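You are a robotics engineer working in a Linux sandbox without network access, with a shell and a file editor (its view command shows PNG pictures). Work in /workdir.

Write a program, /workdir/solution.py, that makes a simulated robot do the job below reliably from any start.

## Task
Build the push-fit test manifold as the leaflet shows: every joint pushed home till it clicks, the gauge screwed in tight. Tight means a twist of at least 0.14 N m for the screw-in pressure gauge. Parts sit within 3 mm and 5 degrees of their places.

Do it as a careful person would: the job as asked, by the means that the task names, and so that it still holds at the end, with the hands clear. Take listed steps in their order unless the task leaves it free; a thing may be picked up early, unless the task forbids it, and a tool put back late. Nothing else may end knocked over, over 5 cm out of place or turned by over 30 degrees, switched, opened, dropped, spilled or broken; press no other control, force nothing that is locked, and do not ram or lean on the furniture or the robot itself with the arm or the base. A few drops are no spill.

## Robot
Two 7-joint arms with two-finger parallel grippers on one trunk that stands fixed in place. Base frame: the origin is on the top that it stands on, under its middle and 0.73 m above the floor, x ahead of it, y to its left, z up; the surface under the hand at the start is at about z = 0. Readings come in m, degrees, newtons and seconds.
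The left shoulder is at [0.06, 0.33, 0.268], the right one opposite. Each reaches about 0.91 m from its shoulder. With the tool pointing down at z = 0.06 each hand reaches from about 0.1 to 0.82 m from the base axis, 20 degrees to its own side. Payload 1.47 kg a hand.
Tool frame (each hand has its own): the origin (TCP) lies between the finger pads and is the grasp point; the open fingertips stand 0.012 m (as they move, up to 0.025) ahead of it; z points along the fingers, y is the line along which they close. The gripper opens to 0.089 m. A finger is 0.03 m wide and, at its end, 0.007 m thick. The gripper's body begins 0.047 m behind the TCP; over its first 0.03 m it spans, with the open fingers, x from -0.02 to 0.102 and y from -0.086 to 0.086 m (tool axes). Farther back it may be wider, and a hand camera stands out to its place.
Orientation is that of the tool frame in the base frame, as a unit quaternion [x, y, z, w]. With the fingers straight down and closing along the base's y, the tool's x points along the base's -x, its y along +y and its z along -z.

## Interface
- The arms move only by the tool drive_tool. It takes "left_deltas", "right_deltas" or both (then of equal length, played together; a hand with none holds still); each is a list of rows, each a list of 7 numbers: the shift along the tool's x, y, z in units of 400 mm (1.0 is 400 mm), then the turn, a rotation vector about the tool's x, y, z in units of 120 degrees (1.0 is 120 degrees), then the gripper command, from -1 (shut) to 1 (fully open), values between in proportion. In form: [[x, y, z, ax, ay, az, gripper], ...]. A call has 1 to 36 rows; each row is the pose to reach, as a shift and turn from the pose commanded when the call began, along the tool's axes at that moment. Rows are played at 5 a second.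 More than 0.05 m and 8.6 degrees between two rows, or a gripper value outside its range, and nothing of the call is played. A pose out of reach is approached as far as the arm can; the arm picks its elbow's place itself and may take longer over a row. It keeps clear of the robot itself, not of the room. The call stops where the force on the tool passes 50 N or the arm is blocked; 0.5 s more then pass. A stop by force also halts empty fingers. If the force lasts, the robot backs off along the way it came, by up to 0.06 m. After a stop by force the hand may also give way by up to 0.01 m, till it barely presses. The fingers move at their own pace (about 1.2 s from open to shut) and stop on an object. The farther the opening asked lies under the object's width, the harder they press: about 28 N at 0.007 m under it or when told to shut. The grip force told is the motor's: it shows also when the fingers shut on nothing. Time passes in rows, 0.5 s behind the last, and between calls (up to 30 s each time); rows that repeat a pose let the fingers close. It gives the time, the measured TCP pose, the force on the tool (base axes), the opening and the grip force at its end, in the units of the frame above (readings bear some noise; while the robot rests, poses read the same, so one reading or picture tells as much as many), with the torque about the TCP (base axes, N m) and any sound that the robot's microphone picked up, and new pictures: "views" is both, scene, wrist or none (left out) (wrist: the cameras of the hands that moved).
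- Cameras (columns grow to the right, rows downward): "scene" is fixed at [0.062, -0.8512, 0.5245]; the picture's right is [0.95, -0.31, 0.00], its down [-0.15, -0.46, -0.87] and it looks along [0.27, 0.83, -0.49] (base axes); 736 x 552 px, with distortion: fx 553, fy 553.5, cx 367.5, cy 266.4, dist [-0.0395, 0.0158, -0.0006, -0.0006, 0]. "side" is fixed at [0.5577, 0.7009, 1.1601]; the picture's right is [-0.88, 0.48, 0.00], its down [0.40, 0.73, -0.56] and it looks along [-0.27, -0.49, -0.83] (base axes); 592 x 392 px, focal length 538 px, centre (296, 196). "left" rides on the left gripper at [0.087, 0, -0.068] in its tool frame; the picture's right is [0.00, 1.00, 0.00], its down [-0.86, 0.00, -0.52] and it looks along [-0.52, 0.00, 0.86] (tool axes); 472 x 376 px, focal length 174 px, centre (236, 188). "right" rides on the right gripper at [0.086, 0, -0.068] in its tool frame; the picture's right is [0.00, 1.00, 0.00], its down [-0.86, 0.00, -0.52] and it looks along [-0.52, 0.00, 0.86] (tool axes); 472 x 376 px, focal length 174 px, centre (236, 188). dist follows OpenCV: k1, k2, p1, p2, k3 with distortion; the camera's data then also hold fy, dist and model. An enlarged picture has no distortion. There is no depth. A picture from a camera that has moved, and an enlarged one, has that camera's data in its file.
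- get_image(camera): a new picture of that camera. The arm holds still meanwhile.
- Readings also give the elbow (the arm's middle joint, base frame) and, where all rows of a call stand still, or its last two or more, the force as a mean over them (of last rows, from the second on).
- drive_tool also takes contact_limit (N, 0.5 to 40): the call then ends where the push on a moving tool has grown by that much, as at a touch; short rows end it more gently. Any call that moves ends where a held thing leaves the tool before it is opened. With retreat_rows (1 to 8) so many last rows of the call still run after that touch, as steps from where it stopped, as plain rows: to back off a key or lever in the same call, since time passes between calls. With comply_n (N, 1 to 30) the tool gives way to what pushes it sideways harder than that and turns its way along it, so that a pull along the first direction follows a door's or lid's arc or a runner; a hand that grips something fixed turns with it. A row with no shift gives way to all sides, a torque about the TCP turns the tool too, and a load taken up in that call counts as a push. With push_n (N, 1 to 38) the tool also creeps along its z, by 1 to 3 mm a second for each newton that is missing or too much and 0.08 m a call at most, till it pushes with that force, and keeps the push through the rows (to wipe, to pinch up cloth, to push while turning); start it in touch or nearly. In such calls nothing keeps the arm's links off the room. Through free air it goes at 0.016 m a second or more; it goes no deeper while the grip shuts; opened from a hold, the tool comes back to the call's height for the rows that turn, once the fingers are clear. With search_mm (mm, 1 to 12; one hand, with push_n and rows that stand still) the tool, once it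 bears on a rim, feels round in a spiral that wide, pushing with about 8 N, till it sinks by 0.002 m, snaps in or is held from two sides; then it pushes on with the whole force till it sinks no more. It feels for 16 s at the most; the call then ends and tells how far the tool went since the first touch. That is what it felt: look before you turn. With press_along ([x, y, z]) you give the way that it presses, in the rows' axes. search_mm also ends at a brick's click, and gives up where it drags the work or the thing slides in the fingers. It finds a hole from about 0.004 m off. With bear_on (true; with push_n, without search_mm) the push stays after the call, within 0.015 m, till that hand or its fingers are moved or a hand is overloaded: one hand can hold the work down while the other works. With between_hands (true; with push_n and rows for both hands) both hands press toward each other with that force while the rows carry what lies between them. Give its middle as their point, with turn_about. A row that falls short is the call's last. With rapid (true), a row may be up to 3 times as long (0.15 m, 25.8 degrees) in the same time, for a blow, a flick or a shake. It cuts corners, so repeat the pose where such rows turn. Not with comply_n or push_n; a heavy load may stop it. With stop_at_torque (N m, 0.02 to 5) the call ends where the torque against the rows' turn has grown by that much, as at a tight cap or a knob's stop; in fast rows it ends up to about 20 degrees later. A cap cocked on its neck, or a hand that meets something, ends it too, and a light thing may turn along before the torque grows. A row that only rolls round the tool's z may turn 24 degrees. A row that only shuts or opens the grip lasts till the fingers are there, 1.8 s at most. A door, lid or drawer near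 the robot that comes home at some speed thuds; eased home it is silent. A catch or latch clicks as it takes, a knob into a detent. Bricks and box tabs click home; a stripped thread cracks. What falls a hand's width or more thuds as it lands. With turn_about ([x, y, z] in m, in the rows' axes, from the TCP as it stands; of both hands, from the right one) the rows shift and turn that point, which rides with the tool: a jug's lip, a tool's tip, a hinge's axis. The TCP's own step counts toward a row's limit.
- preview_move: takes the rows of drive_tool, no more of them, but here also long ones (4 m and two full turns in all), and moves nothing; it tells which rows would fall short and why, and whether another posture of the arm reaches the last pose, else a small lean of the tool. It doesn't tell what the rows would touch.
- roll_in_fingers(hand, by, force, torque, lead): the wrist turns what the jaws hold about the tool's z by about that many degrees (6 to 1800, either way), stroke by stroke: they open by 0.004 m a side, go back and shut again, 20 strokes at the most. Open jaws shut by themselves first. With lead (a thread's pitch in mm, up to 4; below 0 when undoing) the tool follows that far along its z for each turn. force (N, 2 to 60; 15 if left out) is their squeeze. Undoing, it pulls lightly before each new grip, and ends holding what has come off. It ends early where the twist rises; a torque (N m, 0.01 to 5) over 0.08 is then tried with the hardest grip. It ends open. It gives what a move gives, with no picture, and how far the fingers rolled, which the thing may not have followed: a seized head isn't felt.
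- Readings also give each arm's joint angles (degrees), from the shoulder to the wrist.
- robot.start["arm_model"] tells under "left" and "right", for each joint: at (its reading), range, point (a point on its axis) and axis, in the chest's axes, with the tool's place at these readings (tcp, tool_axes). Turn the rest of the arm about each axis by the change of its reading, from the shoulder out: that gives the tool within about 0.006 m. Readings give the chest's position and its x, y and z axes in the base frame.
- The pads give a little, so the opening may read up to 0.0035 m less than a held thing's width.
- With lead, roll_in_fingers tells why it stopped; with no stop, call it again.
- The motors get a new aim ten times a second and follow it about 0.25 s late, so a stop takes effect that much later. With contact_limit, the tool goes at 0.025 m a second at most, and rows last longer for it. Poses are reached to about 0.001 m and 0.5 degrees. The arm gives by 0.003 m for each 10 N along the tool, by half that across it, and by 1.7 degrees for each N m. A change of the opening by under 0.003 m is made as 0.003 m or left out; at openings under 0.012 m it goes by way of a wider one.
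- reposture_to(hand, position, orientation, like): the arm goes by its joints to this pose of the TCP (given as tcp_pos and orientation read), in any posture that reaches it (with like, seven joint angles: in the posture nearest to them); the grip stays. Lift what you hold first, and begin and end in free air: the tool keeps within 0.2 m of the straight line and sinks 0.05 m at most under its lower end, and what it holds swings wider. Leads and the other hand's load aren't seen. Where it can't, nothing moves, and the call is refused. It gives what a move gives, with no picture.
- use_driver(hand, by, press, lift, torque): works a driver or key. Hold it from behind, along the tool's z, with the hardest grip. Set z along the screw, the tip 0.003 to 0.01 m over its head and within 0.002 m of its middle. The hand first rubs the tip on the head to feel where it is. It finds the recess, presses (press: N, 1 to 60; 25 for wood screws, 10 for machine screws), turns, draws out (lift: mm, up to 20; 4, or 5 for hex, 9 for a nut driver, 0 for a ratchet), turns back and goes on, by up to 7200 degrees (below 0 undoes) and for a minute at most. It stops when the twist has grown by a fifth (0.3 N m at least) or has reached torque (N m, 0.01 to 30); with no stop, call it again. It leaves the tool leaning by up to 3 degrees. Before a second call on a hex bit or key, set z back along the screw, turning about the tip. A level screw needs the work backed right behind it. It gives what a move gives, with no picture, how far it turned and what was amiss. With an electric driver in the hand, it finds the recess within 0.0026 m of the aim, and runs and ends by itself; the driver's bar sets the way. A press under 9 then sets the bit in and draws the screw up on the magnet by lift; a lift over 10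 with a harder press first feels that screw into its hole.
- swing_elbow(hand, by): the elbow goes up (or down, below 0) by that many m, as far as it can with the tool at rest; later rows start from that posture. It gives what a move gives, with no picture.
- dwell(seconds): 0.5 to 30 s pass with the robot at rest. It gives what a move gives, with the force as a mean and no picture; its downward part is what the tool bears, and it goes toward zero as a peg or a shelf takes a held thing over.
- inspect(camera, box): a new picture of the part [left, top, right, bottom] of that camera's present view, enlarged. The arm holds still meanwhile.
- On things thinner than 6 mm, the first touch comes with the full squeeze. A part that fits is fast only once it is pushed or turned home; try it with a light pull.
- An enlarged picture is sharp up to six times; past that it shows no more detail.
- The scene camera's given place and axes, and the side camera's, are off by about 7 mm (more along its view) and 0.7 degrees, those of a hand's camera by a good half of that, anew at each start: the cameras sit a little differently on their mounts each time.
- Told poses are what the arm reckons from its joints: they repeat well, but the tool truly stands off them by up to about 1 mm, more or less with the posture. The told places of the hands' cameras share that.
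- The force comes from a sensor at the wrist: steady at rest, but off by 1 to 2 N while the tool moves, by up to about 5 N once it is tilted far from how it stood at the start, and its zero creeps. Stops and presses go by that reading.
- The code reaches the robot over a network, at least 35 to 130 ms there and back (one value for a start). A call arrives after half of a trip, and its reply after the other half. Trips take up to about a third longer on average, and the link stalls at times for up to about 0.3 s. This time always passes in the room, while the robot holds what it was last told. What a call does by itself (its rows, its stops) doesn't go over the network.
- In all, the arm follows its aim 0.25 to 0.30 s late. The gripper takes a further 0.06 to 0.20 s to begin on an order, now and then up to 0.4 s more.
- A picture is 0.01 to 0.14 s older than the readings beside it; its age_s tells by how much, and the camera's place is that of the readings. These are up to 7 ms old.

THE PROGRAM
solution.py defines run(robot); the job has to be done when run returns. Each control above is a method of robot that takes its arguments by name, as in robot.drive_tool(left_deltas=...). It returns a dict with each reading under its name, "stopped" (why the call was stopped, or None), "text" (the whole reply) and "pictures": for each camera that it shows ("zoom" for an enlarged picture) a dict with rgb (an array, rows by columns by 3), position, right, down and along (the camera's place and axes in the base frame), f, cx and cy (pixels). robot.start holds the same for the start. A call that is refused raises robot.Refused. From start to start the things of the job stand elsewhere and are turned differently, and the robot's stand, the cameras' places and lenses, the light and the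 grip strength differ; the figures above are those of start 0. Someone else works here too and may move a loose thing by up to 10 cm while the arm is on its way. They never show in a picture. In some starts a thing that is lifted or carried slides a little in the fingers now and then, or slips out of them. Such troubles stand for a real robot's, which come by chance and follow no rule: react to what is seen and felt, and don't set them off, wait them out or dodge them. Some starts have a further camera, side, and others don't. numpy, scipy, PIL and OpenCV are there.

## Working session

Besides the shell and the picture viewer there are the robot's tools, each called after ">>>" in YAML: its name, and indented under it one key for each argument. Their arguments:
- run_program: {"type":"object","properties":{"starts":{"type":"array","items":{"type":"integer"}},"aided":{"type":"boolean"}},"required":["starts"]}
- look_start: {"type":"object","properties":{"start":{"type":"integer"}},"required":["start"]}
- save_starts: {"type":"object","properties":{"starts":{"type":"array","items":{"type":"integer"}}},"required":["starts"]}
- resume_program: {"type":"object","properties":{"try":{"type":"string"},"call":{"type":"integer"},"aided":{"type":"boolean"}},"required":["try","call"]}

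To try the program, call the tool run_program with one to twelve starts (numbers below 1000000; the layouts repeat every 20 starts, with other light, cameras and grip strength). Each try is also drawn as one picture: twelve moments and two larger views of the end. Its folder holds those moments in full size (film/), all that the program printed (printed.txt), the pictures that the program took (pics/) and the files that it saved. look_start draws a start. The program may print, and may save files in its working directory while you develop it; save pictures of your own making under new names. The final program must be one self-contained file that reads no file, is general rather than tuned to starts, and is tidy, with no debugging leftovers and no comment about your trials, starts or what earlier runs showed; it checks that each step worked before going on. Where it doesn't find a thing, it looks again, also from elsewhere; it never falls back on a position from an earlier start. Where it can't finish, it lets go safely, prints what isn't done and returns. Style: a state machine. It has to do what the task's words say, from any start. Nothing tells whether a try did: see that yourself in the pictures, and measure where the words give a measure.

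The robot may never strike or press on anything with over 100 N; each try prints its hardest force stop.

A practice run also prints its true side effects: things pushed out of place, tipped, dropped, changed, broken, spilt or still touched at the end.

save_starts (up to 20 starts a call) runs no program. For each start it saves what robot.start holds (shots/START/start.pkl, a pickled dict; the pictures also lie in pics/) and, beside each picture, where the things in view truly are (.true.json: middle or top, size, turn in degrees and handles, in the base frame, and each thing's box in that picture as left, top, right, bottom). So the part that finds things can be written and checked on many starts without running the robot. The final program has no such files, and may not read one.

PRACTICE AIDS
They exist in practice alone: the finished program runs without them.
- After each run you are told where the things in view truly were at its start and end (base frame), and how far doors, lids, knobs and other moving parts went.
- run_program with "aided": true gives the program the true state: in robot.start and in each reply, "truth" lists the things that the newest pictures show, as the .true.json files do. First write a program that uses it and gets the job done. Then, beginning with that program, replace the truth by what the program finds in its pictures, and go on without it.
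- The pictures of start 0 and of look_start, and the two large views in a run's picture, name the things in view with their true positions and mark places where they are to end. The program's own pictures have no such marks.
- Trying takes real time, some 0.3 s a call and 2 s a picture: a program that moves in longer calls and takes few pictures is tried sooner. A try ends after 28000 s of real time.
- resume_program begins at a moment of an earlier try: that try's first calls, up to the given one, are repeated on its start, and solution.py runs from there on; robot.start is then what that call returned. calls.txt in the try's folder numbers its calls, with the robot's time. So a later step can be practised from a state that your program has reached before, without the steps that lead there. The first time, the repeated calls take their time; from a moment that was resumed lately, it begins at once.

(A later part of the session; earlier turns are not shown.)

```bash
cd /workdir; cat src/50_bench.py
```

```text
# ---------------------------------------------------------------------------
# The bench: where everything is believed to be, and finding it in pictures
# ---------------------------------------------------------------------------

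# The leaflet's steps in their order: each part, and the tee or part that it goes into or onto.
STEPS = {'red pipe': 'red', 'blue pipe': 'blue', 'green pipe': 'green', 'gauge fitting': 'red pipe',
         'gauge': 'gauge fitting', 'relief valve': 'green pipe', 'shut-off valve': 'blue pipe',
         'yellow pipe': 'shut-off valve', 'stop end': 'yellow pipe'}
SOCKET_DEPTH, THREAD_DEPTH = 0.020, 0.011
SEARCH_ORDER = ('red pipe', 'green pipe', 'blue pipe', 'gauge', 'shut-off valve', 'relief valve', 'yellow pipe',
                'gauge fitting', 'stop end')
# A small plain part also fits into a piece of these larger ones, though never the other way round.
LOOKALIKES = {'gauge fitting': ('shut-off valve', 'relief valve'),
              'stop end': ('gauge', 'shut-off valve', 'relief valve', 'gauge fitting')}
LIKELY, FAINT = 0.1, -0.05  # the least match scores that count as a sighting, and as worth a closer look


def is_pipe(part):
    return part.name.endswith('pipe')


def is_gauge(part):
    return part.name == 'gauge'


def has_lever(part):
    return part.name == 'shut-off valve'


def lying(heading):
    return turn('z', heading) @ turn('y', 90)


def cues(part):
    """Colours of which the part shows one however it lies, each with the least area that counts."""
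    if is_pipe(part):
        return [(part.name.split()[0], 4e-5)]
    return [('white', 1.5e-4)] + {'gauge': [('brass', 4e-5)], 'relief valve': [('red', 4e-5)]}.get(part.name, [])


@dataclass
class Joint:
    """Where a part goes: the middle of the mouth it meets, and how deep the two overlap when home."""
    host: Body
    mouth: np.ndarray
    depth: float
    heading: float      # of the dots' side, which the shut-off valve's lever must face

    def place(self, height, heading=0.0):
        """The pose of an upright part whose end stands so high above the mouth."""
        return shift(*self.mouth + height * UP) @ turn('z', heading)


class Bench:
    def __init__(self):
        self.parts, self.fixtures = make_parts(), make_fixtures()
        self.extent = np.array([[-0.1, -0.6], [0.65, 0.6]])     # the table's corners, till it has been seen
        self.surveyed, self.mounted, self.last_seen = False, set(), {}

    def known(self, *without):
        bodies = list(self.fixtures.values()) + list(self.parts.values())
        return [body for body in bodies if body.pose is not None and body not in without]

    def solids(self, *without):
        (_, right), (back, left) = self.extent / MM
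        wide, tall = (-2000, 2000), (-100, 2000)
        room = [box(wide, wide, (-100, 0)), box((back, 2000), wide, tall), box((-2000, -330), wide, tall),
                box(wide, (left + 50, 2000), tall), box(wide, (-2000, right - 50), tall)]
        if not self.surveyed:
            room = [box(wide, wide, (-100, 140)), box((380, 2000), (-450, 450), (0, 265)), box((650, 2000), wide, tall)]
        return room + MAST + [solid for body in self.known(*without) for solid in body.placed_solids()]

    def joint(self, part):
        manifold, name = self.fixtures['manifold'], STEPS[part.name]
        if name in TEES:
            host, mouth = manifold, (manifold.pose @ spot(0, TEES[name], TEE_TOP))[:3, 3]
        else:
            host, below = self.parts[name], self.joint(self.parts[name])
            mouth = below.mouth + (host.length - below.depth) * UP
        return Joint(host, mouth, THREAD_DEPTH if is_gauge(part) else SOCKET_DEPTH, bearing(-manifold.pose[:3, 0]))

    @contextmanager
    def at_turn_of(self, part):
        """The bench as it will be when the steps before this part's are done."""
        earlier = [self.parts[name] for name in list(STEPS)[len(self.mounted):list(STEPS).index(part.name)]]
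        poses = [each.pose for each in earlier]
        for each in earlier:
            joint = self.joint(each)
            each.pose = joint.place(-joint.depth, joint.heading)
        try:
            yield
        finally:
            for each, pose in zip(earlier, poses):
                each.pose = pose

    def inland(self, places):
        """How far each place lies from the table's nearest edge."""
        return np.minimum(places[..., :2] - self.extent[0], self.extent[1] - places[..., :2]).min(-1)

    def on_table(self, place):
        return bool(self.inland(place) > 0)

    def over(self, name, place, border=0.0):
        """Whether the place lies over the fixture's base, widened by the border."""
        fixture = self.fixtures[name]
        if fixture.pose is None:
            return False
        base = fixture.placed_solids()[0]
        return bool((np.abs(carry(inverse(base.pose), place))[:2] < base.half[:2] + border).all())

    def floor(self, place):
        """The height of what a thing at this place rests on."""
        for name in ('board', 'rack', 'manifold'):
            if self.over(name, place):
                base = self.fixtures[name].solids[0]
                return base.pose[2, 3] + base.half[2]
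        return 0.0

    def find_table(self, views):
        places = []
        for view in views:
            coarse = (view.shares()[0][::6, ::6] > 0.8).astype(np.uint8)
            coarse &= view.tone[::6, ::6, 1] - view.tone[::6, ::6, 0] > 0.6 * (view.lens.table[1] - view.lens.table[0])
            _, labels, stats, _ = cv2.connectedComponentsWithStats(cv2.erode(coarse, np.ones((3, 3), np.uint8)))
            large = 1 + np.flatnonzero(stats[1:, cv2.CC_STAT_AREA] > 0.03 * coarse.sum())
            places += [view.at_height(6.0 * pixel[::-1], 0)[:2] for pixel in np.argwhere(np.isin(labels, large))[::5]]
        self.extent = np.percentile(places, (0.05, 99.95), axis=0) + [[-0.015], [0.015]]

    def find_fixture(self, name, views):
        """Searches the views for the fixture and fits it. Says whether it was found."""
        body, sightings = self.fixtures[name], []
        known = self.known(body)
        for view in views:
            if name == 'leaflet':
                places = [(x, y, 0) for x in (0.38, 0.5, 0.62) for y in (-0.24, -0.12, 0, 0.12, 0.24)]
                headings, window, grain = range(-24, 25, 6), 0.07, 0.005
            else:
                cue, area, height = ('red', 6e-5, 0.05) if name == 'manifold' else ('wood', 3e-3, 0.01)
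                places = [place for place in blobs(view, cue, known, area, height) if self.on_table(place)][:5]
                headings, window, grain = range(0, 180 if name == 'rack' else 360, 5), 0.045, 0.004
            for x, y, _ in places:
                guesses = [shift(x, y) @ turn('z', heading) for heading in headings]
                sightings.append(best(match(view, body, guesses, known, window, grain)) + (view,))
        if not sightings:
            return False
        score, pose, view = best(sightings)
        guesses = [pose @ turn('z', half + heading) for heading in range(-4, 5)
                   for half in ((0, 180) if name == 'board' else (0,))]
        score, pose = best(match(view, body, guesses, known, 0.015, 0.002))
        if score < LIKELY:
            return False
        body.pose = pose
        fit([(view, body)], [Unknown(body, 'pose', (8, 8, 0), (0, 0, 3), pose)], known, (5, 2.5, 1.2))
        return True

    def stances(self, part, place, any_way):
        """The ways the part may rest with its middle over the place: those it is laid out in, or any."""
        floor, levered, stands = self.floor(place), has_lever(part), part.name in ('gauge', 'stop end')
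        poses = []
        if stands or any_way:
            poses += [part.about_middle((*place[:2], floor + part.length / 2), turn('z', heading) @ turn('x', flip))
                      for flip in (0, 180)[:1 + any_way] for heading in range(0, 360, 20 if levered else 360)]
        if any_way or not stands:
            rolls = (-69, 69, -115, 115, 180)[:5 if any_way else 2] if levered else (0,)
            poses += [part.about_middle((*place[:2], floor + part.radius), lying(heading) @ turn('z', roll))
                      for heading in range(0, 360, 10) for roll in rolls]
        return poses

    def staged_stances(self, part, place):
        """The ways to set the part down on purpose."""
        poses = [shift(*place[:2])] if part.name in ('gauge', 'stop end', 'gauge fitting') else []
        return poses + [part.about_middle((*place[:2], part.radius), lying(heading)) for heading in range(0, 360, 30)]

    def sunk(self, pose):
        """How much of a part at the pose is hidden in a hole of the rack."""
        return max(0, self.floor(pose[:3, 3]) - pose[2, 3]) if pose[2, 2] > 0.9 else 0

    def likeness(self, part, view, guesses, window, grain):
        """(score, pose) of the best guess for the part."""
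        part.sunk = self.sunk(guesses[0])
        return best(match(view, part, guesses, self.known(part), window, grain))

    def resemblance(self, part, view):
        """The match score of the part just where it is believed to be."""
        return self.likeness(part, view, [part.pose], 0.001, 0.0007)[0]

    def sightings(self, part, view, any_way):
        """(score, pose, view) for each place in the view that may show the part."""
        rack, found = self.fixtures['rack'], []
        if is_pipe(part):
            for hole in RACK_HOLES:
                pose = shift(*(rack.pose @ spot(*hole, RACK_FLOOR))[:3, 3])
                if view.shows(pose[:3, 3]):
                    found.append(self.likeness(part, view, [pose], 0.004, 0.0007) + (view,))
            if not any_way and part.name != 'yellow pipe':
                return found
        window = 0.03 if part.length < 0.08 else 0.05
        for colour, least_area in cues(part):
            for place in list(filter(self.on_table, blobs(view, colour, self.known(part), least_area, 0.02)))[:8]:
                found.append(self.likeness(part, view, self.stances(part, place, any_way), window, 0.0012) + (view,))
        return [sighting for sighting in found if self.on_table(sighting[1][:3, 3])]

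    def find_part(self, part, views):
        """Searches the views for the loose part, resting as it is laid out, and fits it."""
        fitted = [(0, None, 0)]
        for score, pose, view in ranked(sighting for view in views for sighting in self.sightings(part, view, False))[:4]:
            if score > (LIKELY if is_pipe(part) else FAINT):
                _, part.pose = self.likeness(part, view, [pose], 0.002, 0.0007)
                support = self.settle(part, view)
                fitted += [(score + support, part.pose, part.sunk)] * (support > 0.5 and score + support > 0.8)
        _, part.pose, part.sunk = best(fitted)
        if part.pose is not None and any(larger.pose is None for larger in self.lookalikes(part)):
            self.lose(part)

    def lookalikes(self, part):
        return [larger for larger in self.loose() if larger.name in LOOKALIKES.get(part.name, ())]

    def identify(self, part, views, place):
        """Pins the part down near the place, unless what shows there is a larger part, which may have been moved."""
        taken = []
        for larger in self.lookalikes(part):
            before = larger.pose, larger.sunk
            if self.pin_down(larger, views, place):
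                taken += larger.placed_solids()
            else:
                larger.pose, larger.sunk = before
        if self.pin_down(part, views, place) and gap(taken, part.middle()[None], 0.5 * part.radius) < 0:
            part.pose = None

    def crossed_guesses(self, part, views, place):
        """Likely poses near the place, in any attitude: where the lines of sight to its likeness in each view cross."""
        eyes, known, middle = np.array([view.pose[:3, 3] for view in views]), self.known(part), part.length / 2 * UP
        guesses = [part.about_middle(place, axes @ turn('z', roll))
                   for axes in directions(220) for roll in range(0, 360, 72 if has_lever(part) else 360)]
        part.sunk, found = 0, []
        for window, grain, spread in ((0.04, 0.0015, 7), (0.008, 0.0009, 0)):
            found = []
            for results in zip(*(match(view, part, guesses, known, window, grain) for view in views)):
                scores, poses = zip(*results)
                place, miss = triangulate(eyes, np.array([carry(pose, middle) for pose in poses]))
                found.append((np.mean(scores) - 30 * miss, part.about_middle(place, frame(axes=poses[0][:3, :3]))))
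            guesses = [pose @ shift(*middle) @ turn(axis, angle) @ shift(*-middle) for _, pose in ranked(found)[:8]
                       for axis, angle in (('z', 0), ('x', spread), ('x', -spread), ('y', spread), ('y', -spread),
                                           ('z', 24), ('z', -24))]
        return [pose for _, pose in ranked(found)[:12:2]]

    def pin_down(self, part, views, place):
        """Finds the part near the place in views from two sides, however it has come to rest."""
        fitted, told = [], [view.told for view in views]
        resting = [self.likeness(part, view, self.stances(part, place, True), 0.02, 0.0009)[1] for view in views]
        for part.pose in resting + self.crossed_guesses(part, views, place):
            part.sunk = self.sunk(part.pose)
            unknowns = [Unknown(part, 'pose', 4, (6, 6, 25), part.pose @ shift(z=part.length / 2))]
            unknowns += [Unknown(view, 'told', 0.7, 0.1, view.told) for view in views]
            support = np.mean(fit([(view, part) for view in views], unknowns, self.known(part), (2.5, 1.2, 0.6, 0.3)))
            rating = support + np.mean([self.resemblance(part, view) for view in views])
            for view, pose in zip(views, told):     # the views ought to agree without much change to their places
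                rating -= 30 * max(0, np.linalg.norm((view.told - pose)[:3, 3]) - 0.001)
                view.told = pose
            fitted.append((rating, support, part.pose, part.sunk))
        rating, support, part.pose, part.sunk = best(fitted)
        if self.ground(part) < -0.02 or part.middle()[2] < 0 or rating < 0.6 or support < 0.45:
            part.pose = None
        return part.pose is not None

    def confirm(self, part, view, leniency=0.0):
        """Looks for the part close to where it is believed to be, and fits it anew. Says whether it is there."""
        def rated(guesses, window, bonus):
            _, pose = self.likeness(part, view, guesses, window, 0.0009)
            _, part.pose = self.likeness(part, view, [pose], 0.002, 0.0007)
            support = self.settle(part, view)
            toppled = abs(abs(part.pose[2, 2]) - upright) > 0.5     # seen aslant, standing and lying look alike
            return support + self.resemblance(part, view) + bonus - 0.25 * toppled, support, part.pose, part.sunk

        upright, roughly_known = abs(part.pose[2, 2]), part.name not in self.last_seen and part.sunk < 0.01
        stances = self.stances(part, part.middle(), True)
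        fitted = [rated([part.pose], 0.006, 0.05)] + ([rated(stances, 0.014, 0)] if roughly_known else [])
        rating, support, part.pose, part.sunk = best(fitted)
        if part.sunk < 0.01:
            rating, support, part.pose, part.sunk = best([best(fitted), rated([part.reversed()], 0.002, 0.02)])
        if support < 0.45 - leniency or rating < 0.4 - 3 * leniency:
            self.lose(part)
        return part.pose is not None

    def lose(self, part):
        self.last_seen[part.name], part.pose = part.middle() * (1, 1, 0), None

    def loose(self):
        return [self.parts[name] for name in SEARCH_ORDER if name not in self.mounted]

    def missing(self):
        return [part for part in self.loose() if part.pose is None]

    def ground(self, part):
        """Lets a part that seems to hover or sink in a little rest on its floor. Gives how far it hovered."""
        corners = carry(part.pose, np.vstack([piece.corners[::3] for piece in part.pieces]))
        hover = min(corner[2] - self.floor(corner) for corner in corners[np.argsort(corners[:, 2])[:40]])
        part.pose = lifted(part.pose, -hover * (abs(hover) < 0.004))
        return hover

    def settle(self, part, *views):
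        """Fits a resting part to the views. Gives the share of its outline that the first bears out."""
        middle, axis = part.middle(), part.pose[:3, 2]
        floors = [self.floor(part.point(share * part.length)) for share in (0.5, 0, 1)]
        even = floors[0] == max(floors) and abs(middle[2] - floors[0] - part.radius) < 0.003
        if even and is_pipe(part):
            part.pose = part.about_middle(middle, lying(bearing(axis)))
        self.ground(part)
        if abs(axis[2]) > 0.7:
            unknown = Unknown(part, 'pose', (4, 4, 0.3), (0.2, 0.2, 15), shift(*middle))
        else:
            tilt = 6 if not even else 0.2 if is_pipe(part) else 3
            unknown = Unknown(part, 'pose', (0.2 if even else 2, 4, 4), (8, tilt, 20), shift(*middle) @ lying(bearing(axis)))
        return fit([(view, part) for view in views], [unknown], self.known(), (2, 1, 0.5, 0.3))[0]
```

```bash
cd /workdir; cat src/60_hand.py
```

```text
# ---------------------------------------------------------------------------
# The hands: commands, readings and pictures
# ---------------------------------------------------------------------------

RISE = 0.035        # the way out from a part leads up by this much, then back along the fingers


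def way_out(poses, distance):
    return lifted(poses, min(distance, RISE)) @ shift(z=-max(distance - RISE, 0))


class Link:
    """Passes calls to the robot and keeps the newest readings."""

    def __init__(self, robot):
        self.robot, self.reading, self.clicks = robot, dict(robot.start), 0

    def call(self, control, **arguments):
        try:
            reply = getattr(self.robot, control)(**arguments)
        except self.robot.Refused as refusal:
            raise NoWay(f'{control} was refused: {refusal}') from refusal
        self.reading.update(reply)
        heard = [line for line in reply['text'].splitlines() if line.startswith('heard')]
        self.clicks += any('snap' in line or 'click' in line for line in heard)
        return reply


def as_piece(solid, colour, spare=0):
    x, y, z = (solid.half + solid.bulge) / MM + spare
    if solid.bulge:
        return lathe(colour, (-z, 0.5 * x), (-0.5 * z, x), (0.5 * z, x), (z, 0.5 * x), sides=10, at=solid.pose)
    if solid.round:
        return lathe(colour, (-z, x), (z, x), sides=14, at=solid.pose)
    return block(colour, (-x, x), (-y, y), (-z, z), at=solid.pose)


def finger_solids(side, opening):
    """A finger's pad, the block behind it and the room that its links take, in the tool frame."""
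    half, tip = opening / 2 / MM, fingertip(opening) / MM
    return [box((-15, 15), side * np.array([half, half + 7]), (tip - 39, tip)),
            box((-9, 9), side * np.array([half + 1, half + 14]), (tip - 50, tip - 9)),
            box((-16, 16), side * np.array([half + 2, 90]), (-70, tip - 35))]


class GripUnknown(Unknown):
    def __init__(self, hand, shifts, turns, anchor):
        super().__init__(hand, 'in_tool', shifts, turns, anchor)
        self.tool = hand.pose

    def put(self, amounts):
        super().put(amounts)
        self.owner.load.pose = self.tool @ self.owner.in_tool


class Hand:
    def __init__(self, link, side):
        self.link, self.side, self.other = link, side, None
        self.arm, self.lens = Arm(link.reading, side), Lens()
        picture = link.reading['pictures'][side]
        self.focal, self.centre = picture['f'], np.array([picture['cx'], picture['cy']])
        self.picture_size = np.array(picture['rgb'].shape[1::-1])
        self.aim = self.pose                # the pose last commanded
        self.opening = FULL_OPENING         # the opening last commanded
        self.rest = None                    # the posture in which it waits, out of the other's way
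        self.load = self.in_tool = None     # the held part and its pose in the tool frame
        self.span = 0.0                     # the held part's width between the pads
        self.entered = None                 # the move that it is in the middle of
        self.idle_force = np.zeros(3)       # what the force sensor reads in free air

    def read(self, name):
        return np.array(self.link.reading[f'{self.side}_{name}'])

    @property
    def pose(self):
        return frame(self.read('tcp_pos'), Rotation.from_quat(self.read('orientation')).as_matrix())

    @property
    def posture(self):
        return np.radians(self.read('joint angles'))

    @property
    def width(self):
        return float(self.read('width'))

    @property
    def force(self):
        return self.read('contact_force') - self.idle_force

    def tare(self):
        self.idle_force = self.read('contact_force')

    def is_near(self, move):
        return (np.linalg.norm((self.pose - move.above)[:3, 3]) < 0.03 and np.abs(self.posture - move.posture).max() < 0.6
                and np.linalg.norm(rotation_vector(inverse(self.pose) @ move.above)) < 22)

    def holds(self):
        return self.load is not None and self.width > self.span - 0.007

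    def confirm_hold(self):
        if not self.holds():
            raise Setback(f'the {self.load.name} slipped out')

    def spheres(self):
        gripper = gripper_spheres(self.width)
        return gripper if self.load is None else np.vstack([gripper, load_spheres(self.load, self.in_tool)])

    def solids(self, posture=None, spare=SELF_GAP):
        """This arm as an obstacle for the other: its column and links, and as the last three its fingers."""
        posture = self.posture if posture is None else posture
        centres, radii = self.arm.spheres(posture)
        bulky = gripper_spheres(self.width)
        bulky = np.vstack([bulky[bulky[:, 3] > 0.02], [(0, y, -0.015 - 0.4 * abs(y), 0.043) for y in (-0.05, 0, 0.05)]])
        centres, radii = np.vstack([centres, place_spheres(self.arm.tcp(posture), bulky)]), np.r_[radii, bulky[:, 3]]
        radii[:5] += spare      # the others are generous as they are
        return ((self.arm.berth if spare else self.arm.column)
                + [Solid(shift(*centre), np.zeros(3), False, radius) for centre, radius in zip(centres, radii)])

    def update(self):
        if self.load is not None:
            self.load.pose = self.pose @ self.in_tool

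    def play(self, poses, **options):
        """Plays the poses as rows. Says whether they were played to the end."""
        back, grip = inverse(self.aim), float(np.clip(2 * self.opening / FULL_OPENING - 1, -1, 1))
        rows = [[*((back @ pose)[:3, 3] / 0.4).tolist(), *(rotation_vector(back @ pose) / 120).tolist(), grip]
                for pose in poses]
        reply = self.link.call('drive_tool', **{f'{self.side}_deltas': rows}, **options)
        whole = not reply['stopped'] and 'out of reach' not in reply['text']
        self.aim = poses[-1] if whole and 'push_n' not in options else self.pose
        self.update()
        return whole

    def move(self, goal, stride=0.04, rest=0, **options):
        """Goes straight to the goal, by the stride each row, and rests there for so many rows."""
        start = self.aim
        way, twist = goal[:3, 3] - start[:3, 3], np.radians(rotation_vector(inverse(start) @ goal))
        count = max(1, int(np.ceil(max(np.linalg.norm(way) / stride, np.degrees(np.linalg.norm(twist)) / 8))))
        poses = [shift(*way * share) @ start @ nudge(np.r_[0, 0, 0, twist * share])
                 for share in np.r_[np.arange(1, count + 1) / count, np.ones(rest)]]
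        batch = max(1, min(36, int(170 / max(np.degrees(np.linalg.norm(twist)) / count, 1))))
        return all(self.play(poses[first:first + batch], **options) for first in range(0, len(poses), batch))

    def go(self, goal, **options):
        """A move that has to arrive."""
        if not self.move(goal, **options):
            raise Setback(f'the {self.side} hand was stopped short: {self.link.reading["stopped"] or "out of reach"}')

    def roll(self, **options):
        """Rolls what is between the fingers. Gives the reason why that stopped, or None."""
        reply = self.link.call('roll_in_fingers', hand=self.side, **options)
        self.aim, self.opening = self.pose, self.width
        return reply['stopped']

    def reposture(self, posture, pose):
        reply = self.link.call('reposture_to', hand=self.side, position=pose[:3, 3].tolist(),
                               orientation=Rotation.from_matrix(pose[:3, :3]).as_quat().tolist(),
                               like=np.degrees(posture).tolist())
        self.aim = self.pose if reply['stopped'] else pose
        self.update()
        if reply['stopped']:
            raise Setback(f'the {self.side} arm was stopped on its way: {reply["stopped"]}')

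    def back_out(self):
        """Leaves the move that it is in: straight up, then back along the fingers."""
        move, self.entered = self.entered, None
        rise = min(move.above[2, 3], move.goal[2, 3] + RISE) - self.pose[2, 3]
        return (rise < 0.002 or self.move(lifted(self.aim, rise), stride=0.007)) and self.move(move.above, stride=0.02)

    def set_opening(self, opening):
        if abs(opening - self.opening) > 0.001:
            self.opening = opening
            self.play([self.aim])

    def take(self, part, grasp):
        """Shuts the fingers. The pads lay the part's axis along them and centre it, or lie flat on its lever."""
        self.set_opening(0)
        if abs(self.width + 0.001 - grasp.width) > 0.0045:
            raise Setback(f'the fingers closed to {self.width / MM:.0f} mm on the {part.name}')
        in_tool, aside, self.span = inverse(self.pose) @ part.pose, grasp.aside, grasp.width
        axis = in_tool[:3, 2]
        if abs(axis[1]) < 0.7:
            held = carry(in_tool, UP * (-in_tool[:3, 3] @ axis))
            swing = nudge(np.r_[0, 0, 0, np.cross(axis, unit(axis * (1, 0, 1)))])
            in_tool = shift(*held * (1, 0, 1)) @ swing @ shift(*-held) @ in_tool
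            if aside:
                in_tool = in_tool @ turn('z', bearing(in_tool[1, :2] * np.sign(in_tool[1, 0]))) @ shift(x=-aside)
        self.load, self.in_tool, part.front, part.sunk = part, in_tool, 2, 0
        self.update()

    def grip_unknown(self, shifts, turns):
        """How the load sits in the fingers: it can slide and turn between the pads, but hardly across them."""
        axis = self.in_tool[:3, 2]
        if abs(axis[1]) > 0.7:
            return GripUnknown(self, (shifts, 0.5, shifts), (0.25, turns, 0.25), np.eye(4))
        anchor = turn('y', np.degrees(np.arctan2(axis[0], axis[2])))
        anchor[:3, 3] = carry(self.in_tool, UP * (-self.in_tool[:3, 3] @ axis))
        return GripUnknown(self, (shifts, 0.5, shifts), (0, turns, 10), anchor)

    def find_load(self, views, others):
        """Fits the held part to the views. Gives how far it has slid, which is only as far as they bear out."""
        part, before, ends = self.load, self.in_tool, np.outer((0, self.load.length), UP)

        def slide():
            return np.linalg.norm(carry(self.in_tool, ends) - carry(before, ends), axis=1)

        def attempt(start, shifts, turns, widths):
            self.in_tool = start
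            self.update()
            support = np.mean(fit([(view, part) for view in views], [self.grip_unknown(shifts, turns)], others, widths))
            return support - min(12 * slide().mean(), 0.12), support, self.in_tool

        middle = carry(before, ends.mean(0))
        sight = unit((middle - CAMERA_IN_TOOL[:3, 3]) * (1, 0, 1))
        fits = [attempt(before, 3, 4, (2.5, 1.2, 0.6, 0.3)), attempt(before, 5, 10, (5, 2.5, 1.2, 0.6, 0.3))]
        fits += [attempt(shift(*depth * MM * sight) @ before, 1.5, 1.5, (1.2, 0.6, 0.3))
                 for depth in ((0, -3, 3, -6, 6) if len(views) > 1 else (0,))]
        if best(fits)[1] < 0.5:
            fits += [attempt(before @ shift(z=along), 4, 8, (3, 1.2, 0.6, 0.3)) for along in (-0.02, -0.01, 0.01, 0.02)]
        self.in_tool = best(fits)[2]
        depth = (carry(self.in_tool, ends.mean(0)) - middle) @ sight
        if len(views) == 1 and abs(depth) < 0.004:      # one picture tells depth no better than that
            self.in_tool = shift(*-depth * sight) @ self.in_tool
        self.update()
        return slide().max()

    def let_go(self, opening=None):
        """Counts the load as gone, and opens the fingers if an opening is given."""
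        if self.load is not None:
            self.load.front = 0
        self.load = self.in_tool = None
        self.set_opening(opening or self.opening)

    def gripper_seen_from(self, eye):
        """The fingers, before or behind what they hold, and the housing."""
        pose, bodies = self.pose, []
        for side in (-1, 1):
            *pad, links = map(as_piece, finger_solids(side, self.width), ('black', 'black', 'hidden'))
            beside = side * carry(inverse(pose), eye)[1] / (self.width / 2 + 0.001)
            bodies += [Body('finger', pad, [], pose=pose, front=3 if beside > 1 else 1),
                       Body('links', [links], [], pose=pose, front=3 if beside > -1 else 1)]
        return bodies + [Body('housing', [block('hidden', (-25, 25), (-54, 54), (-64, -42))], [], pose=pose, front=3)]

    def scenery(self):
        """What this hand's camera sees of the robot."""
        solids = MAST + self.solids(spare=0)[:len(self.arm.column) + 6] + self.other.solids(spare=0)[:-3]
        robot = Body('robot', [as_piece(solid, 'hidden', 8) for solid in solids], [], pose=np.eye(4))
        eye = (self.pose @ CAMERA_IN_TOOL)[:3, 3]
        own = [replace(body, front=4) if self.load is None else body for body in self.gripper_seen_from(eye)]
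        return [robot] + self.other.gripper_seen_from(eye) + own

    def zoom(self, box):
        return self.link.call('inspect', camera=self.side, box=[int(edge) for edge in box])['pictures']['zoom']

    def look(self, points, border):
        """An enlarged picture that takes in the points and a border (m) round them."""
        local = carry(inverse(self.pose @ CAMERA_IN_TOOL @ self.lens.correction), np.atleast_2d(points))
        depths = np.maximum(local[:, 2:], 0.02)
        pixels, spare = self.centre + self.focal * local[:, :2] / depths, self.focal * border / depths
        low, high = (pixels - spare).min(0), (pixels + spare).max(0)
        size = self.picture_size * np.clip(((high - low) / self.picture_size).max(), 1 / 6, 1)
        corner = np.clip((low + high - size) / 2, 0, self.picture_size - size)
        return View.of(self.zoom(np.r_[corner, corner + size]), self.lens, self.scenery())

    def overview(self, scale=3):
        """The whole picture, with its upper middle pieced together from enlarged ones."""
        picture = self.link.call('get_image', camera=self.side)['pictures'][self.side]
        if not self.lens.white.any():
            ahead = np.array([(x, y, 0) for x in np.arange(0.12, 0.42, 0.004) for y in np.arange(-0.5, 0.5, 0.004)])
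            pixels = View.of(picture, self.lens).project(ahead).astype(int)
            self.lens.balance(picture['rgb'], pixels[((pixels > 0) & (pixels < self.picture_size)).all(1)])
        whole = cv2.resize(picture['rgb'], None, fx=scale, fy=scale, interpolation=cv2.INTER_CUBIC).astype(np.float32)
        tile = self.picture_size // scale
        for column, row in itertools.product((-1, 0), (0, 1)):
            corner = np.array([self.picture_size[0] // 2 + column * tile[0], row * tile[1]])
            sharp = self.zoom(np.r_[corner, corner + tile])
            ratio = scale * picture['f'] / sharp['f']
            offset = (scale * np.array([picture['cx'], picture['cy']]) - 0.5
                      - ratio * (np.array([sharp['cx'], sharp['cy']]) - 0.5))
            patch = cv2.warpAffine(sharp['rgb'].astype(np.float32), np.c_[ratio * np.eye(2), offset], whole.shape[1::-1],
                                   borderMode=cv2.BORDER_REPLICATE)
            area = np.s_[scale * corner[1]:scale * (corner[1] + tile[1]), scale * corner[0]:scale * (corner[0] + tile[0])]
            whole[area] = patch[area] * np.median(whole[area] / np.maximum(patch[area], 1))
        enlarged = {key: scale * picture[key] for key in ('f', 'cx', 'cy')}
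        return View.of({**picture, **enlarged, 'rgb': whole}, self.lens, self.scenery())
```

```bash
cd /workdir; cat src/70_planner.py
```

```text
# ---------------------------------------------------------------------------
# Planning: how to hold a part, with which hand, and from which side to mount it
# ---------------------------------------------------------------------------

LIFT = 0.10         # how long the way out from a part is
HOVER = 0.015       # the gap between a held part and its joint while they are lined up
DRAW_BACK = 0.05    # how far the fingers draw back from a mounted part
STAGING, AWKWARD = 2.8, 4.0     # the cost of setting a part down on the way, and of a move that is hard to get to


@dataclass(eq=False)
class Grasp:
    pose: np.ndarray    # the tool in the part's frame, before any roll about the part's axis
    width: float
    pitch: float        # the tool's pitch when the part stands upright; None if it holds the part's two ends
    cost: float
    aside: float = 0.0  # how far the pads' middle stands off the axis when one pad lies on the lever


@dataclass
class Move:
    """A hand's way to a goal: by its joints to a posture above, and from there straight down."""
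    hand: Hand
    goal: np.ndarray
    above: np.ndarray
    posture: np.ndarray
    cost: float
    opening: float = 0.0
    grasp: Grasp = None
    then: 'Move' = None     # for a pick: the mounting or setting down that can follow it
    staging: bool = False   # for a pick: the part has to be set down and taken anew

    def is_like(self, others):
        return any(other.hand is self.hand and np.abs(self.posture - other.posture).max() < 0.5 for other in others)

    def follow(self, part, planned):
        """Goes along with the part from its planned pose to its present one. Gives how far, in metres and degrees."""
        change = (part.pose if has_lever(part) else rolled_like(part.pose, planned)) @ inverse(planned)
        self.goal, self.above = change @ self.goal, way_out(change @ self.goal, LIFT)
        return np.linalg.norm(carry(change, part.middle()) - part.middle()), np.linalg.norm(rotation_vector(change))


def cheapest_first(moves):
    return sorted(moves, key=lambda move: move.cost)


def grasps_of(part):
    """Ways to lay the pads on the part. The bite is how far a pad reaches past the part's axis."""
    grasps, steps = [], np.arange(-50, 50, 0.5)
    for (first, last, radius, aside), pitch in itertools.product(part.grips, range(-180, 180, 15)):
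        tip, upright = fingertip(2 * radius * MM) / MM, tool_pose((0, 0, 0), 0, pitch)
        axis, side = upright[2, :3], upright[0, :3] * (1 if upright[0, 2] >= 0 else -1)
        farthest = max(np.dot(side, (x, 0, z)) for x in (-15, 15) for z in (tip, tip - 37))
        for bite in sorted({min(15, part.radius / MM - 1.8), min(15, max(5.7, part.radius / MM - 5)), 15, 20}):
            line = side * (farthest - bite) + np.outer(steps, axis)
            chord = line[(np.abs(line[:, 0]) <= 15) & (line[:, 2] <= tip) & (line[:, 2] >= tip - 37)]
            half = len(chord) / 4
            for height in np.arange(first - 10, last + 14.1, max(2.0, (last - first) / 15)) if half else ():
                low, high = max(height - half, first), min(height + half, last)
                if high - low >= 9:
                    origin = chord.mean(0) - height * axis
                    cost = 0.4 * (1 - min(high - low, 20) / 20) + 0.006 * (low + high) / 2 + 0.015 * abs(bite - 15)
                    cost += 0.003 * abs(height - (low + high) / 2)
                    grasps.append(Grasp(upright @ shift(*-origin * MM), 2 * radius * MM, pitch, cost, aside * MM))
    if part.length < 0.076 and not is_gauge(part):
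        across = shift(z=part.length / 2) @ turn('y', -90) @ turn('z', 90) @ shift(z=-fingertip(part.length))
        for bite, off in itertools.product((part.radius - 0.002, part.radius / 2, 0.002), np.arange(-12, 13, 4) * MM):
            grasps.append(Grasp(across @ shift(x=off, z=bite), part.length, None, 1.0 - 10 * bite + 40 * abs(off)))
    return grasps


def downward(tools):
    """Which tool poses suit work on the table: fingers well down, and closing nearly level."""
    return (tools[..., 2, 2] < -0.55) & (np.abs(tools[..., 2, 1]) < 0.38)


def rolls_of(pose):
    """Rolls about a part's axis; for a lying part, one of them turns its x straight up."""
    first = bearing(pose[2, :2]) if abs(pose[2, 2]) < 0.9 else -bearing(pose[:2, 0]) * np.sign(pose[2, 2])
    return np.array([turn('z', first + roll) for roll in range(0, 360, 15)])


def nearby(solids, place, distance):
    return [solid for solid in solids if gap([solid], place[None], 0.0, distance) < distance]


def eye_point(target, azimuth, slant, distance):
    return target + distance * (turn('z', azimuth) @ turn('y', slant))[:3, 2]


def in_sight(solids, eyes, points, beyond, margin):
    """For each eye, whether its line to the point is clear, from so far beyond the point on."""
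    lengths = np.linalg.norm(eyes - points, axis=1)
    steps = np.geomspace(beyond + 0.02, lengths + 0.02, 40).T - 0.02
    return gap(solids, np.reshape(points, (-1, 1, 3)) + steps[..., None] * unit(eyes - points)[:, None], margin, 0.005) > 0


class Planner:
    def __init__(self, bench, hands):
        self.bench, self.hands = bench, hands
        self.grasps = {name: grasps_of(part) for name, part in bench.parts.items()}
        self.random = np.random.default_rng(1)
        self.failed, self.barred = [], []       # moves that have failed once, and those not to be tried again
        self.awkward = []                       # moves with no easy way to them

    def note_failure(self, move):
        (self.barred if move.is_like(self.failed) else self.failed).append(move)

    def start_afresh(self):
        self.failed, self.barred, self.awkward = [], [], []

    def obstacles(self, hand, *without):
        """The other arm counts where it rests, or, if it holds a part, with room to mount it and draw back."""
        other = hand.other
        solids = self.bench.solids(*without)
        if other.load is None:
            return solids + other.solids(other.rest)
        seated = lifted(other.pose, -HOVER - 0.025)
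        postures, _ = other.arm.solve(np.array([seated, seated @ shift(z=-DRAW_BACK)]), np.array([other.posture] * 2))
        return solids + [solid for posture in (other.posture, *postures) for solid in other.solids(posture)]

    def reach(self, hand, goals, costs, lift, opening, load=None, without=(), margin=0.0, draw_back=0.0):
        """The feasible moves to the goals, cheapest first. The load's spheres count only above the goal."""
        if not len(goals):
            return []
        arm, solids, gripper = hand.arm, self.obstacles(hand, *without), gripper_spheres(opening)
        postures, index = arm.postures_for(goals)
        stations = [(goals, gripper)] + [(goals @ shift(z=-draw_back), gripper)] * (draw_back > 0)
        loaded = gripper if load is None else np.vstack([gripper, load])
        stations += [(way_out(goals, height), loaded) for height in (RISE, (RISE + lift) / 2, lift) if RISE <= height <= lift]
        stations += [(way_out(goals, lift), loaded)] * (0 < lift < RISE)
        strain, room = np.zeros(len(index)), np.ones(len(index))
        for poses, spheres in stations:
            if not len(index):
                return []
            before, (postures, arrived) = postures, arm.solve(poses[index], postures, 4)
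            clearance = arm.clearance(postures, solids, spheres)
            keep = arrived & arm.comfortable(postures) & (clearance > margin) & (np.abs(postures - before).max(1) < 0.45)
            strain, room = np.maximum(strain, arm.strain(postures))[keep], np.minimum(room, clearance)[keep]
            postures, index, clearance = postures[keep], index[keep], clearance[keep]
        total = np.asarray(costs)[index] + strain + 15 * np.maximum(0, 0.02 - clearance)
        total += 0.06 * np.abs(postures - hand.posture).max(1) + 30 * np.maximum(0, 0.008 - room) * (load is not None)
        moves = [Move(hand, goals[k], way_out(goals[k], lift), posture, cost, opening, k)
                 for k, posture, cost in zip(index, postures, total)]
        for move in moves:
            move.cost += AWKWARD * move.is_like(self.awkward)
        return cheapest_first(move for move in moves if not move.is_like(self.barred))

    def is_easy(self, pick, part):
        """Whether ways to the pick and on from it are found without much trying. Notes a move that has none."""
        hand, held = pick.hand, load_spheres(part, inverse(pick.goal) @ part.pose)
        for start, move, spheres, without in (
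                (hand.rest, pick, gripper_spheres(pick.opening), ()),
                (pick.posture, pick.then, np.vstack([gripper_spheres(pick.grasp.width), held]), (part,))):
            finder = Wayfinder(hand.arm, np.array([start, move.posture]), self.obstacles(hand, *without), spheres, 0.02)
            if not move.is_like(self.awkward) and finder.find(self.random, 50, True) is None:
                self.awkward.append(move)
                return False
        return True

    def perch(self, hand, x, ys):
        """A move to high above the table on the hand's own side, at the first of the distances ys that will do."""
        outward = np.sign(hand.arm.shoulder[1])
        goals = np.array([tool_pose((x, outward * y, height), outward * yaw, 14)
                          for y in ys for height in (0.43, 0.47) for yaw in (15, 30, 45)])
        moves = self.reach(hand, goals, 0.1 * np.arange(len(goals)), 0, FULL_OPENING, margin=0.01)
        if not moves:
            raise NoWay(f'no place for the {hand.side} hand to wait')
        return moves[0]

    def mountings(self, hand, part, in_part, width):
        """Moves that bring a part, held by the tool pose in_part, over its joint and down into it."""
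        joint, opening, turns = self.bench.joint(part), min(width + 0.012, FULL_OPENING), np.arange(-180, 180, 15)
        tools = np.array([joint.place(-joint.depth, joint.heading + angle) @ in_part for angle in turns])
        solids, free = nearby(self.bench.solids(part), joint.mouth, 0.35), np.ones(len(tools), bool)
        for gripper in (gripper_spheres(width), gripper_spheres(opening)):
            free &= gap(solids, place_spheres(tools, gripper), gripper[:, 3]) > 0.002
        costs = has_lever(part) * (0.5 * (turns != 0) + np.abs(turns) / 200)
        return self.reach(hand, tools[free], costs[free], joint.depth + HOVER, opening,
                          load_spheres(part, inverse(in_part)), (part,), 0.001, DRAW_BACK)

    def pressings(self, part):
        """Moves that bring shut fingers down on the top of a part that stands in its joint."""
        goals = np.array([tool_pose(part.point(part.length + fingertip(0)), yaw) for yaw in range(0, 360, 15)])
        moves = [move for hand in self.hands
                 for move in self.reach(hand, goals, np.zeros(len(goals)), 0.06, 0.0, without=(part,), margin=0.004)]
        return cheapest_first(moves)

    def turning_picks(self, part, angle):
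        """Moves that take a mounted part and leave room to turn it about its axis by the angle."""
        grasps = [grasp for grasp in self.grasps[part.name] if grasp.pitch is not None and not grasp.aside
                  and abs(grasp.pitch) <= (45 if has_lever(part) else 0)]
        moves = []
        for move in self.picks(part, part.pose, grasps, lambda grasp, _: abs(grasp.pitch) / 100)[:150]:
            arm, in_part, postures = move.hand.arm, inverse(part.pose) @ move.goal, move.posture[None]
            arc = [part.pose @ turn('z', step) @ in_part for step in np.linspace(0, angle, 2 + int(abs(angle) / 8))]
            solids, gripper = self.obstacles(move.hand, part), gripper_spheres(move.opening)
            for pose in [way_out(move.goal, RISE)] + arc + [way_out(arc[-1], height) for height in (RISE, LIFT)]:
                postures, arrived = arm.solve(pose[None], postures, 5)
                if not (arrived[0] and arm.comfortable(postures)[0] and arm.clearance(postures, solids, gripper)[0] > 0.004):
                    break
            else:
                moves.append(move)
            if len(moves) == 3:
                break
        return moves

    def clear_grasps(self, part, pose, grasps):
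        """For a part at the pose: (cost, grasp, tool pose, opening) of the best grasp for each tool direction."""
        rolls = rolls_of(pose)
        asides = np.array([grasp.aside for grasp in grasps])[:, None]
        tools = pose @ rolls[None] @ np.array([grasp.pose for grasp in grasps])[:, None]
        tools[..., :3, 3] += asides[..., None] * pose[:3, 0]
        which, roll = np.nonzero(downward(tools) & ((asides == 0) | (np.abs(tools[..., :3, 1] @ pose[:3, 0]) > 0.88)))
        tools, middle = tools[which, roll], carry(pose, [0, 0, part.length / 2])
        widths = np.array([grasp.width for grasp in grasps])[which]
        own = [solid.moved(pose) for solid in part.solids]
        columns = [solid for hand in self.hands for solid in hand.arm.berth]
        table, *others = self.bench.solids(part) + columns
        others = nearby(others, middle, 0.3)
        costs, openings = np.full(len(tools), np.inf), np.zeros(len(tools))
        for width in np.unique(widths):
            closed = gripper_spheres(width + 0.002)
            alive = np.flatnonzero(widths == width)
            centres = place_spheres(tools[alive], closed)
            alive = alive[(gap(own, centres, closed[:, 3]) > 0) & (gap([table], centres, closed[:, 3]) > 0.001)]
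            centres = place_spheres(tools[alive], closed)
            alive = alive[gap(others, centres, closed[:, 3]) > 0.0005]
            for spare, penalty in ((0.010, 0.0), (0.006, 0.15), (0.0035, 0.4), (0.002, 0.9)):
                opening = min(width + 2 * spare, FULL_OPENING)
                gripper = gripper_spheres(opening)
                clearance = np.minimum.reduce([gap(others + own, place_spheres(lifted(tools[alive], height), gripper),
                                                   gripper[:, 3]) + 0.1 * height for height in (0, 0.012, 0.03)])
                cost = np.where(clearance > 0.0008, penalty + np.maximum(0, 0.004 - clearance) * 150, np.inf)
                better = cost < costs[alive]
                costs[alive[better]], openings[alive[better]] = cost[better], opening
                alive = alive[costs[alive] > 0.15]
        costs += np.array([grasp.cost for grasp in grasps])[which] + 2.0 * np.abs(tools[:, 2, 1])
        wide = gripper_spheres(FULL_OPENING)    # the robot keeps clear of itself as if its fingers stood wide open
        costs += 150 * (0.01 - gap(nearby(columns, middle, 0.3), place_spheres(tools, wide), wide[:, 3], 0.01))
        best = {}
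        for k in np.argsort(costs)[:np.isfinite(costs).sum()]:
            grasp = grasps[which[k]]
            best.setdefault((grasp.pitch, grasp.aside, roll[k]), (costs[k], grasp, tools[k], openings[k]))
        return list(best.values())

    def picks(self, part, pose, grasps, extra_cost):
        """Moves that take the part at the pose by one of the grasps, cheapest first."""
        choices = self.clear_grasps(part, pose, grasps) if grasps else []
        moves = []
        for hand, opening in itertools.product(self.hands, {choice[3] for choice in choices}):
            some = [choice for choice in choices if choice[3] == opening]
            costs = [cost + extra_cost(grasp, tool) for cost, grasp, tool, _ in some]
            for move in self.reach(hand, np.array([choice[2] for choice in some]), costs, LIFT, opening, without=(part,)):
                move.grasp = some[move.grasp][1]
                move.cost -= 0.35 * hand.is_near(move)
                moves.append(move)
        return cheapest_first(moves)

    def direct_pick(self, part, pose):
        """The best way to take the part at the pose so that the same hand can mount it, or None."""
        joint, limit = self.bench.joint(part), 0 if is_gauge(part) else 90
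        headings = joint.heading + np.arange(0, 360, 45)
        grasps = [grasp for grasp in self.grasps[part.name] if grasp.pitch is not None and abs(grasp.pitch) <= limit]
        tools = np.array([[joint.place(-joint.depth, heading) @ grasp.pose for heading in headings] for grasp in grasps])
        solids, roomy = nearby(self.bench.solids(part), joint.mouth, 0.12), np.zeros(len(grasps), bool)
        for width in {grasp.width for grasp in grasps}:
            some, closed = np.array([grasp.width == width for grasp in grasps]), gripper_spheres(width)
            roomy[some] = (gap(solids, place_spheres(tools[some], closed), closed[:, 3]) > 0.004).any(1)
        standing = abs(pose[2, 2]) > 0.7

        def tilt_cost(grasp, _):
            return abs(grasp.pitch) / 40 if standing else min(abs(grasp.pitch + 50) / 120, 0.4)

        picks, mountings = [], {}
        for move in self.picks(part, pose, list(itertools.compress(grasps, roomy)), tilt_cost):
            if any(pick.cost < move.cost for pick in picks) or len(mountings) > 24:
                break
            in_part = inverse(pose) @ move.goal if has_lever(part) else move.grasp.pose
            key = move.hand, in_part.round(3).tobytes()
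            if key not in mountings:
                mountings[key] = self.mountings(move.hand, part, in_part, move.grasp.width)[:1]
            picks += [replace(move, cost=move.cost + then.cost, then=then) for then in mountings[key]]
        return min(picks, key=lambda pick: pick.cost, default=None)

    def edge_cost(self, places):
        """Near the table's edge a part may roll off, or against the wall."""
        return 8 * np.maximum(0, 0.22 - self.bench.inland(places))

    def staging_spots(self, part):
        """Free places on the table, the roomiest first."""
        solids = self.bench.solids(part)[1:] + [solid for hand in self.hands for solid in hand.arm.column]
        places = np.array([(x, y, 0.003) for x in np.arange(0.12, 0.6, 0.02) for y in np.arange(-0.56, 0.57, 0.02)])
        places = places[self.bench.inland(places) > 0.1]
        room = gap(solids, places[:, None], 0.0, 0.11)
        reach = np.min([np.abs(np.linalg.norm((places - hand.arm.shoulder)[:, :2], axis=1) - 0.4)
                        for hand in self.hands], axis=0)
        spots = []
        for k in np.argsort(0.15 * reach + 0.05 * self.edge_cost(places) - room):
            if room[k] > 0.05 and all(np.linalg.norm(places[k] - other) > 0.15 for other in spots):
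                spots.append(places[k])
        return spots[:5]

    def placings(self, hand, part, in_part, width, spots):
        """Moves that set a part, held by the tool pose in_part, down at one of the spots."""
        stances = [stance for place in spots for stance in self.bench.staged_stances(part, place)]
        levered, opening = has_lever(part), min(width + 0.016, FULL_OPENING)
        poses = np.reshape([stance @ roll for stance in stances for roll in rolls_of(stance)], (-1, 4, 4))
        tools, gripper = poses @ in_part, gripper_spheres(opening)
        keep = downward(tools) & (np.abs(tools[:, 2, 1]) < 0.13) & ((poses[:, 2, 0] > -0.3) | (not levered))
        poses, tools = poses[keep], tools[keep]
        keep = gap(self.bench.solids(part), place_spheres(tools, gripper), gripper[:, 3]) > -0.001
        poses, tools = poses[keep], tools[keep]
        costs = 1 + tools[:, 2, 2] + levered * np.abs(poses[:, 2, 0]) + 0.5 * (poses[:, 2, 2] < 0.7)
        costs += self.edge_cost(poses[:, :3, 3])
        return self.reach(hand, tools, costs, LIFT, opening, load_spheres(part, inverse(in_part)), (part,), -0.001)

    def lowerings(self, hand, spots, fall):
        """Moves that bring the held part down however it sits in the fingers, so that it sinks so far at most when let go."""
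        part, opening = hand.load, min(hand.span + 0.016, FULL_OPENING)
        load = load_spheres(part, hand.in_tool)
        spheres = np.vstack([gripper_spheres(opening), gripper_spheres(hand.span), load])
        tools = np.reshape([tool_pose(place, yaw, pitch) for place in spots
                            for yaw in range(0, 360, 45) for pitch in range(-54, 55, 6)], (-1, 4, 4))
        tools[:, 2, 3] -= (place_spheres(tools, spheres)[..., 2] - spheres[:, 3]).min(1)
        falls = (tools @ hand.in_tool @ shift(z=part.length / 2))[:, 2, 3] - part.radius
        keep = falls < min(fall, falls.min(initial=1) + 0.005)
        return self.reach(hand, tools[keep], 100 * falls[keep], LIFT, opening, load, (part,), -0.001)

    def stagings(self, hand, fall=0.012):
        """Moves that set the held part down: in one of its stances, or else with a short fall."""
        spots = self.staging_spots(hand.load)
        return self.placings(hand, hand.load, inverse(hand.in_tool), hand.span, spots) or self.lowerings(hand, spots, fall)

    def useful_stagings(self, hand):
        """Moves that set the held part down so that some hand can take and mount it at its turn, the best first."""
        tried, useful, moves = [], [], self.stagings(hand)
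        for move in moves:
            pose = move.goal @ hand.in_tool
            if any(np.linalg.norm(pose[:3, 3] - other[:3, 3]) < 0.07 and pose[:3, 2] @ other[:3, 2] > 0.8 for other in tried):
                continue
            tried.append(pose)
            with self.bench.at_turn_of(hand.load):
                follow_up = self.direct_pick(hand.load, pose)
                if follow_up is None and is_gauge(hand.load):
                    follow_up = self.staging_pick(hand.load, pose)
            if follow_up is not None:
                useful.append(replace(move, cost=move.cost + follow_up.cost - 0.35 * hand.is_near(move)))
            if sum(each.cost < AWKWARD for each in useful) > 2 or len(tried) > 14:
                break
        return cheapest_first(useful) or moves

    def staging_pick(self, part, pose):
        """The best way to take the part at the pose if it has to be set down and taken anew, or None."""
        def tilt_cost(grasp, tool):     # the gauge has to come nearer to standing each time
            return 1 + tool[2, 2] + (abs(grasp.pitch) / 40 if is_gauge(part) else 0)

        spots, tried = self.staging_spots(part), set()
        for move in self.picks(part, pose, self.grasps[part.name], tilt_cost):
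            if (move.hand, move.grasp) not in tried and len(tried) < 20:
                tried.add((move.hand, move.grasp))
                for then in self.placings(move.hand, part, inverse(pose) @ move.goal, move.grasp.width, spots):
                    return replace(move, cost=move.cost + STAGING, then=then, staging=True)
        return None

    def best_pick(self, part, to_mount=True):
        """The best way to take the part, to mount it or to set it down elsewhere, or None."""
        for _ in range(6):
            picks = [self.direct_pick(part, part.pose)] if to_mount else [None]
            if picks[0] is None or picks[0].cost > STAGING + 0.3:
                picks.append(self.staging_pick(part, part.pose))
            pick = min(filter(None, picks), key=lambda pick: pick.cost, default=None)
            if pick is None or self.is_easy(pick, part):
                break
        return pick

    def gets_shut_in(self, part):
        """Whether the part will be hard to take at its turn, when the parts before it stand on the manifold."""
        self.awkward.clear()
        with self.bench.at_turn_of(part):
            pick = self.best_pick(part)
        shut_in = pick is None or bool(self.awkward) or pick.cost > STAGING + 0.3
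        self.awkward.clear()
        return shut_in

    def aimings(self, hand, target, eyes, costs):
        """Moves that bring the hand's camera to one of the eyes, facing the target."""
        goals, totals = [], []
        for eye, cost in zip(eyes, costs):
            azimuth, slant = bearing(eye - target), np.degrees(np.arccos(unit(eye - target)[2]))
            for yaw, pitch, more in ((180, 19 - slant, 0), (180, 38 - slant, 0.15), (0, 15 + slant, 0.15)):
                goals.append(tool_pose(eye, azimuth + yaw, pitch) @ shift(*-CAMERA_IN_TOOL[:3, 3]))
                totals.append(cost + more)
        return self.reach(hand, np.array(goals), totals, 0, max(hand.opening, 0.04), margin=0.018)

    def viewpoints(self, hand, target, distance, azimuths, slants):
        """Moves that give a clear view of the target; the first azimuths and slants are preferred."""
        eyes = np.array([eye_point(target, azimuth, slant, distance + more)
                         for azimuth in azimuths for slant in slants for more in (0, 0.08)])
        costs = np.array([0.02 * i + 0.1 * j + more
                          for i in range(len(azimuths)) for j in range(len(slants)) for more in (0, 0.4)])
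        costs += 2 * ~in_sight(self.obstacles(hand) + hand.arm.column, eyes, target, 0.05, 0.012)
        return self.aimings(hand, target, eyes, costs)

    def side_views(self, holder, joint):
        """Moves that let the free hand watch the held part and its joint from across the holder's line of sight."""
        part, watcher = holder.load, holder.other
        grid = np.array(list(itertools.product(range(0, 360, 12), (80, 68, 56, 46), (0.24, 0.33, 0.44))))
        eyes = np.array([eye_point(joint.mouth, *row) for row in grid])
        across = unit(np.cross(UP, eyes - joint.mouth))
        fingers = [solid.moved(holder.pose) for side in (-1, 1) for solid in finger_solids(side, holder.width)]
        solids = self.bench.solids(part, joint.host)[1:] + holder.solids(spare=0)[:-3] + watcher.arm.column + fingers
        radius, seen = min(part.radius, 0.012) - 0.002, {}
        for height, side in itertools.product((-HOVER - 0.004, 0.002, 0.012, part.length - 0.003), (-1, 1)):
            points = joint.mouth + (HOVER + height) * UP + side * (radius if height > 0 else 0.007) * across
            seen.setdefault(height, []).append(in_sight(solids, eyes, points, 0.002, 0.0))
        mouth, end, nut, top = (np.mean(sides, 0) for sides in seen.values())
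        crosswise = np.abs(across @ np.cross(UP, holder.pose[:3, 1]))
        worth = crosswise * mouth * (0.35 * np.sqrt(end) + 0.35 * np.sqrt(nut) + 0.3 * top)
        middle = joint.mouth + (HOVER + 0.015) * UP
        backdrops = middle + (middle - eyes) * middle[2] / (eyes - middle)[:, 2:].clip(0.01)
        plain = in_sight(self.bench.fixtures['leaflet'].placed_solids() + holder.arm.column, backdrops, middle, 0.03, 0.0)
        plain &= [self.bench.on_table(place) for place in backdrops]    # white parts show best against the table
        costs = 3 * (1 - worth) + 1.5 * grid[:, 2] + 0.005 * (80 - grid[:, 1]) + (0.1 if is_pipe(part) else 0.45) * ~plain
        return self.aimings(watcher, joint.mouth + HOVER * UP, eyes[worth > 0.15], costs[worth > 0.15])
```

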